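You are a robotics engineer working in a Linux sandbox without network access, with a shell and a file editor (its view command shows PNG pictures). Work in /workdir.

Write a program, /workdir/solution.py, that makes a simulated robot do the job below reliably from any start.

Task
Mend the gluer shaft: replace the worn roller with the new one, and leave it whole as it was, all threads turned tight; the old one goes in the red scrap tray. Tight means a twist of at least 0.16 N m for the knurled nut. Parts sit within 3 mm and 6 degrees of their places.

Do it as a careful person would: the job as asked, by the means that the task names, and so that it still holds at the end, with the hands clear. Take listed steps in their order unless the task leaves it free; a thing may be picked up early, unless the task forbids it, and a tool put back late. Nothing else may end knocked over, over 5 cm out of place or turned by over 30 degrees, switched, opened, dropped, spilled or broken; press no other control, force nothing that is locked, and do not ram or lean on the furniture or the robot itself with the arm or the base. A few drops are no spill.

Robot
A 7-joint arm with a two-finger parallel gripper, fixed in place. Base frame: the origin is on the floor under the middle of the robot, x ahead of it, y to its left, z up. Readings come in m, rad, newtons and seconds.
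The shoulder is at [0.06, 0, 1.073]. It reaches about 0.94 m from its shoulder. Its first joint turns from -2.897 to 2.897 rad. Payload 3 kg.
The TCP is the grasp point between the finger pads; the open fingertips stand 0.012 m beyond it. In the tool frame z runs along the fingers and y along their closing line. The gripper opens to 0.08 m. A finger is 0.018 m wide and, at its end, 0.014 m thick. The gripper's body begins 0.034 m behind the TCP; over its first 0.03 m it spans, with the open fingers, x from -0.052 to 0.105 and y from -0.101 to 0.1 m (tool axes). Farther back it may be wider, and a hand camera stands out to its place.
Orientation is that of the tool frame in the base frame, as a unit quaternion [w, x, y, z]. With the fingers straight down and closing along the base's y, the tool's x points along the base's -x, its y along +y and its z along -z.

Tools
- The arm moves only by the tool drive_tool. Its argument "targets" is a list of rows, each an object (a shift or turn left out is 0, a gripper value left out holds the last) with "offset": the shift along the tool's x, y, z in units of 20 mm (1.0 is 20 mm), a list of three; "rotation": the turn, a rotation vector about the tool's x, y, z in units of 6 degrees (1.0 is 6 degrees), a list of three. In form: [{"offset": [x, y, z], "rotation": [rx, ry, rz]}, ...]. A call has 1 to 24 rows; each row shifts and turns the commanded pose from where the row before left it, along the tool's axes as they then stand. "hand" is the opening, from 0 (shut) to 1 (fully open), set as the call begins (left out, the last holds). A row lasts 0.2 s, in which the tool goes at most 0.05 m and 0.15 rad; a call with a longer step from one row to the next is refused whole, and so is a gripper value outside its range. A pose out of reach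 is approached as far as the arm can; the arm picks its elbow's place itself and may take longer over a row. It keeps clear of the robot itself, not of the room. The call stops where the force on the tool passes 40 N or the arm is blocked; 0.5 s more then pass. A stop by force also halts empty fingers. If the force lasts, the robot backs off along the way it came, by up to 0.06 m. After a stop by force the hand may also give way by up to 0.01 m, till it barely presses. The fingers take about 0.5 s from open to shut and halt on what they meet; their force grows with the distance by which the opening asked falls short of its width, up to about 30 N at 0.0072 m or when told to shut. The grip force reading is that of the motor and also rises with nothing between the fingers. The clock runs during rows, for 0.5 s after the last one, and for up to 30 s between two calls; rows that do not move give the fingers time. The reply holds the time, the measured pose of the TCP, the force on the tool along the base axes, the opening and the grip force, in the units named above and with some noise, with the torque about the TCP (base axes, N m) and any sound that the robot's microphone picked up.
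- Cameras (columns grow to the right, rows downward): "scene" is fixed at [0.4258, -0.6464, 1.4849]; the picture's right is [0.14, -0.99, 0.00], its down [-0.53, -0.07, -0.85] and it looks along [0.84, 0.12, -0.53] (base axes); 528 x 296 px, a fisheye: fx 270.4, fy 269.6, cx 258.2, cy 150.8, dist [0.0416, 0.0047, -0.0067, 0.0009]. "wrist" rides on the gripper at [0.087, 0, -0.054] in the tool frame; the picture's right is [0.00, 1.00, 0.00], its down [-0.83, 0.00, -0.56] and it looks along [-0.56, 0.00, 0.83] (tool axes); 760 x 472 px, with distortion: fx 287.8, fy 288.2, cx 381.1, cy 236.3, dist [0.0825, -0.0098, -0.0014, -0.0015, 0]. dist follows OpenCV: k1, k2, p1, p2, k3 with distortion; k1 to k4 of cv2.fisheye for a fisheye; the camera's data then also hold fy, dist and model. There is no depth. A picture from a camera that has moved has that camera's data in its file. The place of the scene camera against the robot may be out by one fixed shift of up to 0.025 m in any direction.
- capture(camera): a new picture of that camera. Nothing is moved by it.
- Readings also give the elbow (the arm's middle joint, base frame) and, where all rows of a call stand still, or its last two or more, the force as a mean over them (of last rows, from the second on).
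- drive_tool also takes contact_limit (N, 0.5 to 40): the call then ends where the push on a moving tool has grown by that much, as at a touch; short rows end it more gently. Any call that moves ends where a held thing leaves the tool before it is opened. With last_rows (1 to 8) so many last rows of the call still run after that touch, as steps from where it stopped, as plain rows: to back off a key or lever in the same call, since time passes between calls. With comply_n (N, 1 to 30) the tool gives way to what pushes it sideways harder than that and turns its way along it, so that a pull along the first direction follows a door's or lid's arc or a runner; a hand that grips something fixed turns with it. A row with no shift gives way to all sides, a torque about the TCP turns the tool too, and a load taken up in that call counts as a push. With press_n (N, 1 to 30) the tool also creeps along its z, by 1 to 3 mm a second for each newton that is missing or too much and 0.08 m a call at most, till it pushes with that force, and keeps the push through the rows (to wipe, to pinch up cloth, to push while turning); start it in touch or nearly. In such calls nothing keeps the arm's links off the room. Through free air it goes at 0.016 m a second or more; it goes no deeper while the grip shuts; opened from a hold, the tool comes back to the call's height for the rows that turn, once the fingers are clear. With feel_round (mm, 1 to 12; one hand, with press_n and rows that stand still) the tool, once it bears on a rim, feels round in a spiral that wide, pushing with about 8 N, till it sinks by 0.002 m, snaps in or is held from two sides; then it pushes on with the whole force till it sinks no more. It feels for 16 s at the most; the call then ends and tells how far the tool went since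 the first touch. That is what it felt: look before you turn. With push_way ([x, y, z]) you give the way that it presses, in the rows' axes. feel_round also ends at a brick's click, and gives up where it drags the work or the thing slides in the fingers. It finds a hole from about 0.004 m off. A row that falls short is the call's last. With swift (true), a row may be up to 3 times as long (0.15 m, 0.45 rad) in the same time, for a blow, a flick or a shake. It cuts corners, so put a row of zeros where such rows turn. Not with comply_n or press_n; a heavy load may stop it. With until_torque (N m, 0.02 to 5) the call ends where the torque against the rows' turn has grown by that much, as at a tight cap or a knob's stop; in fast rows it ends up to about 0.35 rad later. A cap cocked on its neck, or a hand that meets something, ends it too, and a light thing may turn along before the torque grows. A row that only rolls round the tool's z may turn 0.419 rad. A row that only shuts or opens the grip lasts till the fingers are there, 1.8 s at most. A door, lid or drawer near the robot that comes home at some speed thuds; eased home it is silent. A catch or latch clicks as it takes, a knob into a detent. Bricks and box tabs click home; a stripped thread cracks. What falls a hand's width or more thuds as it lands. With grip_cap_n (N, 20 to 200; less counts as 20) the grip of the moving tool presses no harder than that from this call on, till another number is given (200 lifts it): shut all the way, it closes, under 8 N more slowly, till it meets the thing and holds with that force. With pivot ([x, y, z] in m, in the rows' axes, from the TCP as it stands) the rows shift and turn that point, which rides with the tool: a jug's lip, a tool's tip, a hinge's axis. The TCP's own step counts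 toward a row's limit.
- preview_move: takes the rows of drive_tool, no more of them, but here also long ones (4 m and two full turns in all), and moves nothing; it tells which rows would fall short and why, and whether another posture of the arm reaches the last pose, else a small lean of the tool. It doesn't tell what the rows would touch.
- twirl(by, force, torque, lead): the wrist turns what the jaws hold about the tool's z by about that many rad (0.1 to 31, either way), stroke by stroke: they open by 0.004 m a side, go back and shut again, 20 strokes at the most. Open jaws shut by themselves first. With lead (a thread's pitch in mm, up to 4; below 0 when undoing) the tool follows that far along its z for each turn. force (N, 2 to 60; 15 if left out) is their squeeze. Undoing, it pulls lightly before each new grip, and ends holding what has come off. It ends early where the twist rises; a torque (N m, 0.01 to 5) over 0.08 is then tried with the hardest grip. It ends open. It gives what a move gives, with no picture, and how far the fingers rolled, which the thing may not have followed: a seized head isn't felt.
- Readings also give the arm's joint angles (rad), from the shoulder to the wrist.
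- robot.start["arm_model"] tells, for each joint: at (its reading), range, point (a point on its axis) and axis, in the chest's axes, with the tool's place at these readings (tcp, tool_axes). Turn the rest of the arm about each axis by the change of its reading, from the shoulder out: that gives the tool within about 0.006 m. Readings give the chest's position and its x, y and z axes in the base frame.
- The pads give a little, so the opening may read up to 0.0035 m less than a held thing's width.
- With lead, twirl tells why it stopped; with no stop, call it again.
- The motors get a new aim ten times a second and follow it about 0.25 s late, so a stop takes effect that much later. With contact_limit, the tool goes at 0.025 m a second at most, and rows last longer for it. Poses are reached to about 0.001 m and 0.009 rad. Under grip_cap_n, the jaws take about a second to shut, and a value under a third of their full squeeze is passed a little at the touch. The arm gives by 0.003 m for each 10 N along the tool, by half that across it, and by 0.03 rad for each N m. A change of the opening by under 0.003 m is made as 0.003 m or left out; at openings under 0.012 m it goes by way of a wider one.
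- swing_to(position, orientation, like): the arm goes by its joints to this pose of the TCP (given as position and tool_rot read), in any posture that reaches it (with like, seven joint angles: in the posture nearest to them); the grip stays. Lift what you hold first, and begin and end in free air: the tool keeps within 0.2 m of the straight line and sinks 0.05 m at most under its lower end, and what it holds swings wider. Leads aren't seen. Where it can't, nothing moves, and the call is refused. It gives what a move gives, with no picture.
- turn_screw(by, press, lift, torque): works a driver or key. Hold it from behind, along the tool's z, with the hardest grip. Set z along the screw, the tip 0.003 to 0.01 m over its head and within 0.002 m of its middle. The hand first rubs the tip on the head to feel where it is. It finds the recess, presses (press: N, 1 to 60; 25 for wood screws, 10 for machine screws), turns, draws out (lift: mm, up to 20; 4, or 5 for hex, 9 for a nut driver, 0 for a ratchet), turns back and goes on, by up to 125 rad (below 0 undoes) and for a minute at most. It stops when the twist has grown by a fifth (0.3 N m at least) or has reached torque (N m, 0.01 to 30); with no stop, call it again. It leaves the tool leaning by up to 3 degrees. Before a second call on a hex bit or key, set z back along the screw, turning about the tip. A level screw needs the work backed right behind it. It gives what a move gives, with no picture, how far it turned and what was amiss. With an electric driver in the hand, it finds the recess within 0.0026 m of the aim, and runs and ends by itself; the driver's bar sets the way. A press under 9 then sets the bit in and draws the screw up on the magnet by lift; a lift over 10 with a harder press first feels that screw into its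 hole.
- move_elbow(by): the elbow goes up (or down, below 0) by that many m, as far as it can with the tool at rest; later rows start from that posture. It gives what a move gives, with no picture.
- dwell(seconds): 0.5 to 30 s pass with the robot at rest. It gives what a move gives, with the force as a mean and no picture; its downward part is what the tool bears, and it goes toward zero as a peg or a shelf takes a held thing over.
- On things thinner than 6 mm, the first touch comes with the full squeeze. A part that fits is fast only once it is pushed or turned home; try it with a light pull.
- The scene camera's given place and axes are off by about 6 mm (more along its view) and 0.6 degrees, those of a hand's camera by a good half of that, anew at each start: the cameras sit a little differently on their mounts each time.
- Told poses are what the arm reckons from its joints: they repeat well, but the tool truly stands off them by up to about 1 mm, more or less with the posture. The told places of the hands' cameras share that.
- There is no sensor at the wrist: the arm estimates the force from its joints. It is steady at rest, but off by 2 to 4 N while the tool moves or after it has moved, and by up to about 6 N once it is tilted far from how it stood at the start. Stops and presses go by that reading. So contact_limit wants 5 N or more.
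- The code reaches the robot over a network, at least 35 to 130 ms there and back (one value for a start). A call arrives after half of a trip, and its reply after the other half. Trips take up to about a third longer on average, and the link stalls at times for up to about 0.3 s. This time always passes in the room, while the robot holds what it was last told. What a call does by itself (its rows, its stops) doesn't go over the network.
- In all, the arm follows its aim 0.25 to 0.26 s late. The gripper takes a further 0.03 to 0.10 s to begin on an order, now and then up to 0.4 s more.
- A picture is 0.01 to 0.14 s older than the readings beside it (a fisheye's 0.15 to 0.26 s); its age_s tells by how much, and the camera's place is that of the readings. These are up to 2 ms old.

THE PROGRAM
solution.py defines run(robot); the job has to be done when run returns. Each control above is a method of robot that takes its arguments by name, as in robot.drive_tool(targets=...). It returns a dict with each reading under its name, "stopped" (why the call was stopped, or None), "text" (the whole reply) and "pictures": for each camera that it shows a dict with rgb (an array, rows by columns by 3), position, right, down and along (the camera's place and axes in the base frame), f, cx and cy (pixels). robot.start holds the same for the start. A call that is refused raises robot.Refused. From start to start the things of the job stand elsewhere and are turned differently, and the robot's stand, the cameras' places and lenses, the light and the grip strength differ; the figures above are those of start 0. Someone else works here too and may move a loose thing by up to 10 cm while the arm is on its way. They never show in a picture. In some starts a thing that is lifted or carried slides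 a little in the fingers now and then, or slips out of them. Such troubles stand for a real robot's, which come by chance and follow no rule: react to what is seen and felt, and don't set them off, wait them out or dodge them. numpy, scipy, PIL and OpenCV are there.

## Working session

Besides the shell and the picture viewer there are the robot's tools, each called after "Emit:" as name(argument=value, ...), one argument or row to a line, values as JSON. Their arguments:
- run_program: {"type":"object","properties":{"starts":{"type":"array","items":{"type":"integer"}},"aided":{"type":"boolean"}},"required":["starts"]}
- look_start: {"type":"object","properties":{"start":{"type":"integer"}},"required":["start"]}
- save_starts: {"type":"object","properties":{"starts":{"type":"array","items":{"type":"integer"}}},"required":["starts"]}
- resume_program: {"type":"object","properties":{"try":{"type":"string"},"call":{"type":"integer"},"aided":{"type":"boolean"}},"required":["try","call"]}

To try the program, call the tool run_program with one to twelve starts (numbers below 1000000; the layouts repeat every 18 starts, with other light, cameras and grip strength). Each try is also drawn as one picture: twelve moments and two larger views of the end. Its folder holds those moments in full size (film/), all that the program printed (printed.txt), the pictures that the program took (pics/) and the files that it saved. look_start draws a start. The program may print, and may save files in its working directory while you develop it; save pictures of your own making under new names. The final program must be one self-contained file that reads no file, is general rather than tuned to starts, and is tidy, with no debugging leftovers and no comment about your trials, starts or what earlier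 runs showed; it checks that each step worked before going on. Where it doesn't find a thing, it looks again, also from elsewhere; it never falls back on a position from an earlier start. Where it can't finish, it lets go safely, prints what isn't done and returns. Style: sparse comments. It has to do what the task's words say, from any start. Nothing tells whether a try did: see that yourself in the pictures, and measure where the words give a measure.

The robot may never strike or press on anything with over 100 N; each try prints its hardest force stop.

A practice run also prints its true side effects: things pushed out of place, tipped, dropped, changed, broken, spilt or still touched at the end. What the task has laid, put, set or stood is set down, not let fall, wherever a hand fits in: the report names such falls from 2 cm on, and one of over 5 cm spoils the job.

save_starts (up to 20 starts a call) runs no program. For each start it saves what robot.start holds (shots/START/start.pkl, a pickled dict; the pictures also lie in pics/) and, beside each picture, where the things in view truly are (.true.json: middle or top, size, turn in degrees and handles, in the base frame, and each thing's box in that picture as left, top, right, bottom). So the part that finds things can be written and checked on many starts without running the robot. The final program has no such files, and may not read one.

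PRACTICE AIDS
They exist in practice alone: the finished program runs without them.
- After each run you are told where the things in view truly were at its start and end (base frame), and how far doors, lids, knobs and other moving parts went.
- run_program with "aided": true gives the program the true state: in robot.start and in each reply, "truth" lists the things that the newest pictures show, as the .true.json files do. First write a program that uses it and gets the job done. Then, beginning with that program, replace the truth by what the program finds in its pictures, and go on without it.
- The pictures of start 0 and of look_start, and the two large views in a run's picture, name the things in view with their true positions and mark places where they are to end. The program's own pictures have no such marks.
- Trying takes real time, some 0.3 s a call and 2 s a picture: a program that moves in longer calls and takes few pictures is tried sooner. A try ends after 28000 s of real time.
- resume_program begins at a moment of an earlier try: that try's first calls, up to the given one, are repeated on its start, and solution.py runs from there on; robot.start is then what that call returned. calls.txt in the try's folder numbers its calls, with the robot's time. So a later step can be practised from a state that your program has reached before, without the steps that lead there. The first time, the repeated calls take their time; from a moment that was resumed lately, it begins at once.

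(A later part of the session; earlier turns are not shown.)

Emit:
run_program(
  starts=[51,52,39,88,47,57,62,63,69,71],
  aided=true,
)

```text
start 51: the program ran to its end; ended at 350 s after 237 calls; force stops 0; side effects: none; picture: runs/023_start51/film.png
truly, at the start (base frame, m): shaft collar middle [0.477, 0.548, 0.776], turned -45.0 degrees; belt roller middle [0.477, 0.548, 0.793], turned -45.0 degrees; short spacer sleeve middle [0.477, 0.548, 0.811], turned -45.0 degrees; new roller middle [0.48, 0.413, 0.751], turned -90.0 degrees; long spacer sleeve middle [0.477, 0.548, 0.853], turned -45.0 degrees; knurled nut middle [0.477, 0.548, 0.874], turned -45.0 degrees; worn roller middle [0.477, 0.548, 0.829], turned -45.0 degrees; red scrap tray top [0.664, 0.481, 0.744], turned -45.0 degrees
truly, at the end (base frame, m): short spacer sleeve middle [0.477, 0.548, 0.811], turned -45.0 degrees; new roller middle [0.477, 0.548, 0.829], turned -105.0 degrees; long spacer sleeve middle [0.478, 0.549, 0.853], turned -46.0 degrees; knurled nut middle [0.478, 0.548, 0.873], turned -116.0 degrees; leaflet middle [0.68, 0.807, 0.873], turned -53.0 degrees
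Trying again: the knurled nut slipped out of the fingers.
Trying again: the arm was held up on its way.
Trying again: there is no room for the knurled nut.
Trying again: there is no room for the knurled nut.
Trying again: there is no room for the knurled nut.
Trying again: there is no room for the knurled nut.
Trying again: there is no room for the knurled nut.
Trying again: there is no room for the knurled nut.
Trying again: there is no room for the knurled nut.
Trying again: there is no room for the knurled nut.
Stopped: there is no room for the knurled nut. Not done: put back the nut, tighten the nut, see that the worn roller is in the tray.
The hand is not clear: the knurled nut slipped out of the fingers.

start 52: the program ran to its end; ended at 72 s after 85 calls; force stops 0; side effects: none; picture: runs/023_start52/film.png
truly, at the start (base frame, m): shaft collar middle [0.194, 0.69, 0.776], turned -45.0 degrees; belt roller middle [0.194, 0.69, 0.793], turned -45.0 degrees; short spacer sleeve middle [0.194, 0.69, 0.811], turned -45.0 degrees; new roller middle [0.283, 0.622, 0.751], turned 31.0 degrees; long spacer sleeve middle [0.194, 0.69, 0.853], turned -45.0 degrees; knurled nut middle [0.194, 0.69, 0.874], turned -45.0 degrees; worn roller middle [0.194, 0.69, 0.829], turned -45.0 degrees; red scrap tray top [0.324, 0.48, 0.744], turned 47.0 degrees
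truly, at the end (base frame, m): shaft collar middle [0.194, 0.69, 0.776], turned -45.0 degrees; belt roller middle [0.194, 0.69, 0.793], turned -45.0 degrees; new roller middle [0.283, 0.622, 0.751], turned 31.0 degrees; long spacer sleeve middle [0.194, 0.69, 0.853], turned -45.0 degrees; knurled nut middle [0.194, 0.69, 0.874], turned -45.0 degrees; worn roller middle [0.194, 0.69, 0.829], turned -45.0 degrees; red scrap tray top [0.324, 0.48, 0.744], turned 47.0 degrees
Trying again: the arm was held up on its way.
Trying again: the arm was held up on its way.
Trying again: the arm was held up on its way.
Trying again: the arm was held up on its way.
Trying again: the arm was held up on its way.
Trying again: the arm was held up on its way.
Trying again: the arm was held up on its way.
Trying again: the arm was held up on its way.
Trying again: the arm was held up on its way.
Trying again: the arm was held up on its way.
Stopped: the arm was held up on its way. Not done: find the shaft, take off the nut, take off the sleeve, scrap the worn roller, fit the new roller, put back the sleeve, put back the nut, tighten the nut, see that the worn roller is in the tray.

start 39: the program ran to its end; ended at 380 s after 261 calls; force stops 3, the hardest at 61 N; side effects: none; picture: runs/023_start39/film.png
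truly, at the start (base frame, m): shaft collar middle [0.725, 0.0, 0.776], turned -90.0 degrees; belt roller middle [0.725, 0.0, 0.793], turned -90.0 degrees; new roller middle [0.578, -0.173, 0.751], turned 67.0 degrees; long spacer sleeve middle [0.725, 0.0, 0.853], turned -90.0 degrees; knurled nut middle [0.725, 0.0, 0.874], turned -90.0 degrees; worn roller middle [0.725, 0.0, 0.829], turned -90.0 degrees; red scrap tray top [0.779, -0.155, 0.744], turned 102.0 degrees
truly, at the end (base frame, m): belt roller middle [0.725, 0.0, 0.793], turned -90.0 degrees; new roller middle [0.725, 0.0, 0.829], turned 90.0 degrees; long spacer sleeve middle [0.725, 0.0, 0.853], turned -90.0 degrees; knurled nut middle [0.725, 0.0, 0.874], turned 43.0 degrees; worn roller middle [0.779, -0.154, 0.755], turned -45.0 degrees; red scrap tray top [0.779, -0.155, 0.744], turned 102.0 degrees; scrap tray middle [0.779, -0.155, 0.752], turned 102.0 degrees; leaflet middle [0.993, -0.003, 0.873], turned -94.0 degrees
Trying again: the arm was held up on its way.
Trying again: the arm was held up on its way.
Trying again: the arm was held up on its way.
The new roller is on the shaft, the nut is tight and the worn roller is in the scrap tray.

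start 88: the program ran to its end; ended at 428 s after 272 calls; force stops 0; side effects: none; picture: runs/023_start88/film.png
truly, at the start (base frame, m): shaft collar middle [0.194, 0.689, 0.776], turned -45.0 degrees; belt roller middle [0.194, 0.689, 0.793], turned -45.0 degrees; short spacer sleeve middle [0.194, 0.689, 0.811], turned -45.0 degrees; new roller middle [0.283, 0.622, 0.751], turned 31.0 degrees; long spacer sleeve middle [0.194, 0.689, 0.853], turned -45.0 degrees; knurled nut middle [0.194, 0.689, 0.874], turned -45.0 degrees; worn roller middle [0.194, 0.689, 0.829], turned -45.0 degrees; red scrap tray top [0.325, 0.48, 0.744], turned 47.0 degrees
truly, at the end (base frame, m): shaft collar middle [0.194, 0.689, 0.776], turned -45.0 degrees; belt roller middle [0.194, 0.689, 0.793], turned -45.0 degrees; short spacer sleeve middle [0.195, 0.689, 0.811], turned -45.0 degrees; new roller middle [0.195, 0.689, 0.829], turned 15.0 degrees; long spacer sleeve middle [0.194, 0.69, 0.853], turned -46.0 degrees; knurled nut middle [0.194, 0.689, 0.874], turned 91.0 degrees; worn roller middle [0.324, 0.481, 0.755], turned -104.0 degrees; red scrap tray top [0.325, 0.48, 0.744], turned 47.0 degrees; scrap tray middle [0.325, 0.48, 0.752], turned 47.0 degrees
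The new roller is on the shaft, the nut is tight and the worn roller is in the scrap tray.

start 47: the program ran to its end; ended at 400 s after 252 calls; force stops 0; side effects: none; picture: runs/023_start47/film.png
truly, at the start (base frame, m): belt roller middle [0.477, 0.477, 0.793], turned -45.0 degrees; new roller middle [0.343, 0.436, 0.751], turned -72.0 degrees; long spacer sleeve middle [0.477, 0.477, 0.853], turned -45.0 degrees; knurled nut middle [0.477, 0.477, 0.874], turned -45.0 degrees; worn roller middle [0.477, 0.477, 0.829], turned -45.0 degrees; red scrap tray top [0.626, 0.369, 0.744], turned -155.0 degrees
truly, at the end (base frame, m): belt roller middle [0.477, 0.477, 0.793], turned -45.0 degrees; new roller middle [0.477, 0.477, 0.829], turned -105.0 degrees; long spacer sleeve middle [0.477, 0.477, 0.853], turned -46.0 degrees; knurled nut middle [0.477, 0.477, 0.874], turned 79.0 degrees; worn roller middle [0.627, 0.371, 0.755], turned -115.0 degrees; red scrap tray top [0.626, 0.369, 0.744], turned -155.0 degrees; scrap tray middle [0.626, 0.369, 0.752], turned -155.0 degrees; leaflet middle [0.752, 0.646, 0.873], turned -38.0 degrees
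The new roller is on the shaft, the nut is tight and the worn roller is in the scrap tray.

start 57: the program ran to its end; ended at 406 s after 268 calls; force stops 0; side effects: none; picture: runs/023_start57/film.png
truly, at the start (base frame, m): shaft collar middle [0.725, 0.0, 0.776], turned -90.0 degrees; belt roller middle [0.725, 0.0, 0.793], turned -90.0 degrees; short spacer sleeve middle [0.725, 0.0, 0.811], turned -90.0 degrees; new roller middle [0.578, -0.173, 0.751], turned 67.0 degrees; long spacer sleeve middle [0.725, 0.0, 0.853], turned -90.0 degrees; knurled nut middle [0.725, 0.0, 0.874], turned -90.0 degrees; worn roller middle [0.725, 0.0, 0.829], turned -90.0 degrees; red scrap tray top [0.779, -0.155, 0.744], turned 102.0 degrees
truly, at the end (base frame, m): shaft collar middle [0.725, 0.0, 0.776], turned -90.0 degrees; belt roller middle [0.725, 0.0, 0.793], turned -90.0 degrees; short spacer sleeve middle [0.725, 0.0, 0.811], turned -90.0 degrees; new roller middle [0.725, 0.0, 0.829], turned 90.0 degrees; long spacer sleeve middle [0.725, 0.0, 0.853], turned -90.0 degrees; knurled nut middle [0.725, 0.0, 0.874], turned 46.0 degrees; worn roller middle [0.778, -0.156, 0.755], turned -51.0 degrees; red scrap tray top [0.779, -0.155, 0.744], turned 102.0 degrees; scrap tray middle [0.779, -0.155, 0.752], turned 102.0 degrees; leaflet middle [0.993, -0.003, 0.873], turned -94.0 degrees
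Trying again: the knurled nut slipped out of the fingers.
The new roller is on the shaft, the nut is tight and the worn roller is in the scrap tray.

start 62: the program ran to its end; ended at 393 s after 280 calls; force stops 0; side effects: none; picture: runs/023_start62/film.png
truly, at the start (base frame, m): shaft collar middle [0.477, 0.548, 0.776], turned -45.0 degrees; belt roller middle [0.477, 0.548, 0.793], turned -45.0 degrees; new roller middle [0.457, 0.417, 0.751], turned -82.0 degrees; long spacer sleeve middle [0.477, 0.548, 0.853], turned -45.0 degrees; knurled nut middle [0.477, 0.548, 0.874], turned -45.0 degrees; worn roller middle [0.477, 0.548, 0.829], turned -45.0 degrees; red scrap tray top [0.665, 0.481, 0.744], turned -45.0 degrees
truly, at the end (base frame, m): belt roller middle [0.477, 0.548, 0.793], turned -45.0 degrees; new roller middle [0.477, 0.548, 0.829], turned -105.0 degrees; long spacer sleeve middle [0.478, 0.549, 0.853], turned -46.0 degrees; knurled nut middle [0.477, 0.548, 0.874], turned 77.0 degrees; worn roller middle [0.664, 0.478, 0.755], turned -28.0 degrees; red scrap tray top [0.666, 0.478, 0.744], turned -45.0 degrees; scrap tray middle [0.666, 0.478, 0.752], turned -45.0 degrees; leaflet middle [0.674, 0.727, 0.873], turned -45.0 degrees
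The new roller is on the shaft, the nut is tight and the worn roller is in the scrap tray.

start 63: the program ran to its end; ended at 365 s after 246 calls; force stops 0; side effects: none; picture: runs/023_start63/film.png
truly, at the start (base frame, m): shaft collar middle [0.625, 0.25, 0.776], turned -90.0 degrees; belt roller middle [0.625, 0.25, 0.793], turned -90.0 degrees; short spacer sleeve middle [0.625, 0.25, 0.811], turned -90.0 degrees; new roller middle [0.6, -0.032, 0.751], turned -168.0 degrees; long spacer sleeve middle [0.625, 0.25, 0.853], turned -90.0 degrees; knurled nut middle [0.625, 0.25, 0.874], turned -90.0 degrees; worn roller middle [0.625, 0.25, 0.829], turned -90.0 degrees; red scrap tray top [0.516, 0.163, 0.744], turned -165.0 degrees; scrap tray middle [0.516, 0.163, 0.752], turned -165.0 degrees
truly, at the end (base frame, m): shaft collar middle [0.625, 0.25, 0.776], turned -90.0 degrees; belt roller middle [0.625, 0.25, 0.793], turned -90.0 degrees; short spacer sleeve middle [0.625, 0.25, 0.811], turned -90.0 degrees; new roller middle [0.625, 0.25, 0.829], turned -150.0 degrees; long spacer sleeve middle [0.626, 0.25, 0.853], turned -89.0 degrees; knurled nut middle [0.625, 0.25, 0.874], turned 37.0 degrees; worn roller middle [0.517, 0.164, 0.755], turned -135.0 degrees; red scrap tray top [0.516, 0.163, 0.744], turned -165.0 degrees; scrap tray middle [0.516, 0.163, 0.752], turned -165.0 degrees
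The new roller is on the shaft, the nut is tight and the worn roller is in the scrap tray.

start 69: the program ran to its end; ended at 380 s after 247 calls; force stops 0; side effects: none; picture: runs/023_start69/film.png
truly, at the start (base frame, m): shaft collar middle [0.477, 0.548, 0.776], turned -45.0 degrees; belt roller middle [0.477, 0.548, 0.793], turned -45.0 degrees; short spacer sleeve middle [0.477, 0.548, 0.811], turned -45.0 degrees; new roller middle [0.48, 0.413, 0.751], turned -90.0 degrees; long spacer sleeve middle [0.477, 0.548, 0.853], turned -45.0 degrees; knurled nut middle [0.477, 0.548, 0.874], turned -45.0 degrees; worn roller middle [0.477, 0.548, 0.829], turned -45.0 degrees; red scrap tray top [0.664, 0.481, 0.744], turned -45.0 degrees
truly, at the end (base frame, m): shaft collar middle [0.477, 0.548, 0.776], turned -45.0 degrees; belt roller middle [0.477, 0.548, 0.793], turned -45.0 degrees; short spacer sleeve middle [0.477, 0.548, 0.811], turned -45.0 degrees; new roller middle [0.477, 0.548, 0.829], turned -105.0 degrees; long spacer sleeve middle [0.477, 0.549, 0.853], turned -47.0 degrees; knurled nut middle [0.477, 0.548, 0.874], turned 86.0 degrees; worn roller middle [0.665, 0.479, 0.755], turned -29.0 degrees; red scrap tray top [0.665, 0.481, 0.744], turned -45.0 degrees; scrap tray middle [0.665, 0.481, 0.752], turned -45.0 degrees; leaflet middle [0.68, 0.807, 0.873], turned -53.0 degrees
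The new roller is on the shaft, the nut is tight and the worn roller is in the scrap tray.

start 71: the program ran to its end; ended at 393 s after 279 calls; force stops 0; side effects: none; picture: runs/023_start71/film.png
truly, at the start (base frame, m): belt roller middle [0.548, 0.548, 0.793], turned -45.0 degrees; new roller middle [0.609, 0.351, 0.751], turned -162.0 degrees; long spacer sleeve middle [0.548, 0.548, 0.853], turned -45.0 degrees; knurled nut middle [0.548, 0.548, 0.874], turned -45.0 degrees; worn roller middle [0.548, 0.548, 0.829], turned -45.0 degrees; red scrap tray top [0.735, 0.481, 0.744], turned -45.0 degrees
truly, at the end (base frame, m): belt roller middle [0.548, 0.548, 0.793], turned -45.0 degrees; new roller middle [0.548, 0.548, 0.829], turned -165.0 degrees; long spacer sleeve middle [0.548, 0.548, 0.853], turned -49.0 degrees; knurled nut middle [0.548, 0.548, 0.874], turned 86.0 degrees; worn roller middle [0.734, 0.481, 0.755], turned -27.0 degrees; red scrap tray top [0.735, 0.481, 0.744], turned -45.0 degrees; scrap tray middle [0.735, 0.481, 0.752], turned -45.0 degrees; leaflet middle [0.727, 0.722, 0.873], turned -45.0 degrees
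The new roller is on the shaft, the nut is tight and the worn roller is in the scrap tray.
```

```bash
cd /workdir; ls; ls runs | tail -30; cat build.sh; wc -l src/*.py; cat dev/rep.sh
```

```text
build.sh
dev
pics
runs
shots
solution.py
src
src_bak_016
start0
016_start12
016_start17
016_start5
017_start0
018_start17
019_start11
019_start2
019_start9
020_start11
020_start2
020_start9
021_start39
021_start40
021_start42
021_start43
021_start44
021_start49
021_start50
021_start51
021_start52
023_start39
023_start47
023_start51
023_start52
023_start57
023_start62
023_start63
023_start69
023_start71
023_start88
#!/bin/bash
cd /workdir
python - "$@" <<'P'
import sys
parts=['a_head','b_vision','c_arm','d_bench','e_job']+sys.argv[1:]
open('solution.py','w').write('\n\n\n'.join(open(f'src/{p}.py').read().strip('\n') for p in parts)+'\n')
P
python -c "import ast;ast.parse(open('/workdir/solution.py').read())" && wc -l solution.py
   67 src/a_head.py
  372 src/b_vision.py
  166 src/c_arm.py
  107 src/d_bench.py
  607 src/e_job.py
   71 src/z_debug.py
   31 src/z_lay.py
    7 src/z_lay2.py
    7 src/z_resume_nut.py
 1435 total
#!/bin/bash
# compact report of runs
for d in "$@"; do
  echo "== $d calls $(grep -c '^#' $d/log.txt) held-NONE $(grep -c 'find_held.*NONE' $d/log.txt) feelround $(grep -c feel_round $d/log.txt) reach $(grep -c 'out of reach' $d/log.txt) snugs $(grep 'snug.shut_on' $d/log.txt | wc -l) gaps $(grep 'find_on_shaft' $d/log.txt | tail -1 | awk '{print $5}')"
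  grep -B1 "Trying again\|Stopped\|not clear" $d/log.txt | grep -v "^--" | sed -E 's/ F=.*(STOP|$)/ /' | cut -c1-130
  grep -h "crack\|Traceback" $d/log.txt | cut -c1-200
done
```

```bash
cd /workdir; cat src/a_head.py src/c_arm.py
```

```text
"""Replace the worn roller on the gluer shaft, using the wrist camera and touch."""
from collections import namedtuple
from itertools import product

import cv2
import numpy as np
from scipy.optimize import least_squares
from scipy.spatial.transform import Rotation

TURN = 2 * np.pi
UP = np.array([0.0, 0.0, 1.0])

# Colours are (log red/green, log blue/green), measured against the bench's wood.
WOOD, PALE, RED, BLUE = (0.0, 0.0), (-0.14, 0.17), (0.63, 0.15), (-0.55, 0.55)

# face: radius of the flat, bright top; seat: height of the part's foot over the bench when on the shaft;
# rise: how far over its middle it is gripped.
Part = namedtuple('Part', 'name radius height bore face hexed colour seat rise')
NUT = Part('knurled nut', 0.020, 0.014, 0.00625, 0.0197, False, (0.08, -0.69), 0.127, 0.006)
SLEEVE = Part('spacer sleeve', 0.016, 0.026, 0.0101, 0.0161, False, PALE, 0.100, 0.004)
WORN = Part('worn roller', 0.028, 0.022, 0.0087, 0.0191, True, (0.20, -0.06), 0.078, 0.0058)
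NEW = Part('new roller', 0.028, 0.022, 0.0087, 0.0191, True, (0.33, -0.26), 0.078, 0.011)
PARTS = NUT, SLEEVE, WORN, NEW
PLATE, TRAY = (0.055, 0.050, 0.008), (0.065, 0.050, 0.025)  # half length, half width, height
SHAFT_TIP, HEXAGON_TOP, PITCH = 0.145, 0.1235, 0.00175


def heading(angle):
    return np.stack([np.cos(angle), np.sin(angle), np.zeros_like(angle)], -1)


def wrap(angle, period=TURN):
    return (angle + period / 2) % period - period / 2


def at_height(point, z):
    return np.array([point[0], point[1], z])


def apart(a, b):
    return np.linalg.norm((a - b)[..., :2], axis=-1)


def turned(vector):
    return Rotation.from_rotvec(vector).as_matrix()


def circle(centre, radius, count=36):
    return centre + radius * heading(np.arange(count) * TURN / count)


def hand_boxes(opening):
    """Low and high corners of the boxes that make up the hand, in tool axes; the fingers come first."""
    w = opening / 2
    boxes = []
    for x, y, z0, z1 in (0.009, 0.015, -0.012, 0.012), (0.011, 0.022, -0.02, -0.012), (0.011, 0.028, -0.034, -0.02):
        boxes += [[(-x, w, z0), (x, w + y, z1)], [(-x, -w - y, z0), (x, -w, z1)]]
    boxes += [[(-0.022, -0.102, -0.1), (0.022, 0.102, -0.034)], [(-0.052, -0.022, -0.094), (0, 0.022, -0.056)],
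              [(0, -0.022, -0.1), (0.107, 0.022, -0.038)], [(-0.046, -0.09, -0.16), (0.046, 0.09, -0.1)],
              [(-0.07, -0.07, -0.29), (0.07, 0.07, -0.16)]]
    return np.array(boxes)


def corners(box):
    return np.array(list(product(*box.T)))


# ---------------------------------------------------------------- moving

SHOULDER = np.array([0.06, 0.0, 1.073])
LEAST_TURN, MOST_TURN = -1.7, 3.3  # the wrist's range: the hand's yaw less the arm's bearing
ROLL, GENTLE = 0.4, 0.002  # rows for turning about the fingers, and for closing in on a touch

# yaw: the way that the camera looks; lean: how far the fingers point back under the camera.
Pose = namedtuple('Pose', 'point yaw lean', defaults=[0.0])


class Mishap(Exception):
    """A step went wrong and may be tried again."""


class Dropped(Mishap):
    """A part has left the fingers."""


class Stuck(Exception):
    """The job can't go on."""


def bearing(point):
    return np.arctan2(point[1] - SHOULDER[1], point[0] - SHOULDER[0])


def at_radius(point, low, high):
    return at_height(SHOULDER, point[2]) + np.clip(apart(point, SHOULDER), low, high) * heading(bearing(point))


def tool_axes(yaw, lean):
    return np.array([-heading(yaw), heading(yaw + TURN / 4), -UP]).T @ turned([0, lean, 0])


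def raised(pose, z):
    return pose._replace(point=at_height(pose.point, max(z, pose.point[2])))


def between(start, goal, count):
    return [Pose(*(a + (b - a) * k / count for a, b in zip(start, goal))) for k in range(1, count + 1)]


def spare_reach(pose):
    along = tool_axes(pose.yaw, pose.lean)[:, 2]
    wrist = pose.point - 0.207 * along - SHOULDER
    return 0.712 - np.hypot(np.linalg.norm(np.cross(wrist, along)) - 0.088, wrist @ along)


def clearance(pose, opening, obstacles):
    local = (obstacles - pose.point) @ tool_axes(pose.yaw, pose.lean)
    boxes = hand_boxes(opening)[:, None]
    outside = np.maximum(np.maximum(boxes[:, :, 0] - local, local - boxes[:, :, 1]), 0)
    return np.sqrt((outside ** 2).sum(2).min())


class Arm:
    """Keeps track of the commanded pose, which the robot's rows start from, and of what is held."""

    def __init__(self, robot):
        self.robot, self.state, self.held = robot, robot.start, None
        self.pose = Pose(self.point, bearing(self.point) - self.state['joint angles'][6])
        self.sync()

    @property
    def point(self):
        return np.array(self.state['position'], float)

    @property
    def axes(self):
        return Rotation.from_quat(np.roll(self.state['tool_rot'], -1)).as_matrix()

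    @property
    def twist(self):
        return self.state['torque'][2]

    def sync(self):
        self.aim = self.axes
        yaw = self.pose.yaw + wrap(np.arctan2(-self.aim[0, 1], self.aim[1, 1]) - self.pose.yaw)
        self.pose = Pose(self.point, yaw, np.arctan2(self.aim[2, 0], -self.aim[2, 2]))

    def holds(self, part):
        return abs(self.state['grip_width'] + 0.001 - 2 * part.radius) < 0.004

    def call(self, control, **arguments):
        self.state = control(**arguments)
        if self.held and self.state['grip_width'] < 2 * self.held.radius - 0.012:
            self.sync()
            part, self.held = self.held, None
            raise Dropped(f'the {part.name} slipped out of the fingers')

    def rows(self, poses):
        point, axes, rows = self.pose.point, self.aim, []
        for pose in poses:
            new = tool_axes(pose.yaw, pose.lean)
            rows.append({'offset': ((pose.point - point) @ axes / 0.02).tolist(),
                         'rotation': (Rotation.from_matrix(axes.T @ new).as_rotvec() / np.radians(6)).tolist()})
            point, axes = pose.point, new
        return rows

    def reaches(self, poses):
        path = [pose for leg in zip([self.pose] + poses, poses) for pose in between(*leg, 4)]
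        return 'short' not in self.robot.preview_move(targets=self.rows(path))['text']

    def go(self, goal, step=0.04, turn=0.14, **options):
        """Move in a straight line; False if it was stopped on the way."""
        start = self.pose
        swing = np.hypot(goal.yaw - start.yaw, goal.lean - start.lean)
        count = int(np.ceil(max(1, np.linalg.norm(goal.point - start.point) / step, swing / turn)))
        path = between(start, goal, count)
        while path:
            batch, path = path[:24], path[24:]
            self.call(self.robot.drive_tool, targets=self.rows(batch), **options)
            self.pose, self.aim = batch[-1], tool_axes(*batch[-1][1:])
            if self.state['stopped']:
                self.sync()
                return False
        error = Rotation.from_matrix(self.aim.T @ self.axes).magnitude()
        arrived = np.linalg.norm(self.point - goal.point) < 0.008 and error < 0.05
        if not arrived or 'comply_n' in options:
            self.sync()
        return arrived or 'comply_n' in options

    def move(self, goal, **options):
        """Move through free air. Half of the error that is left goes into the next move, so that none builds up."""
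        if not self.go(goal, **options) and (self.state['stopped'] or not self.go(goal, **options)):
            raise Mishap('the arm was held up on its way')
        self.pose = self.pose._replace(point=(self.pose.point + self.point) / 2)
        self.aim = self.aim @ turned(Rotation.from_matrix(self.aim.T @ self.axes).as_rotvec() / 2)

    def feel(self, goal, force):
        """Move gently up or down. Gives how far short of the goal a touch ended the move."""
        return 0.0 if self.go(goal, step=GENTLE, contact_limit=force) else abs(self.point[2] - goal.point[2])

    def is_at(self, pose):
        return np.linalg.norm(self.point - pose.point) < 0.0015 and np.allclose(self.pose[1:], pose[1:], atol=0.01)

    def rest(self, rows=1, **options):
        self.call(self.robot.drive_tool, targets=[{'offset': [0, 0, 0]}] * rows, **options)

    def press(self, force, **options):
        self.rest(5, press_n=force, **options)
        self.sync()

    def open(self, opening):
        self.held = None
        self.rest(hand=min(1.0, opening / 0.08))

    def shut_on(self, part, force=200):
        self.rest(hand=0.0, grip_cap_n=force)
        if not self.holds(part):
            self.open(2 * part.radius + 0.012)
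            raise Mishap(f'the fingers missed the {part.name}')

    def square(self, pose):
        """Swing to a pose in the plain, elbow-up posture, in which poses repeat best."""
        joints, side = self.state['joint angles'], float(bearing(pose.point))
        axes = tool_axes(pose.yaw, pose.lean)
        try:
            self.call(self.robot.swing_to, position=pose.point.tolist(),
                      orientation=np.roll(Rotation.from_matrix(axes).as_quat(), 1).tolist(),
                      like=[side, joints[1], 0, joints[3], 0, joints[5], side - float(pose.yaw)])
        except self.robot.Refused:
            return self.go(pose)
        self.pose, self.aim = pose, axes
        if self.state['stopped']:
            self.sync()
```

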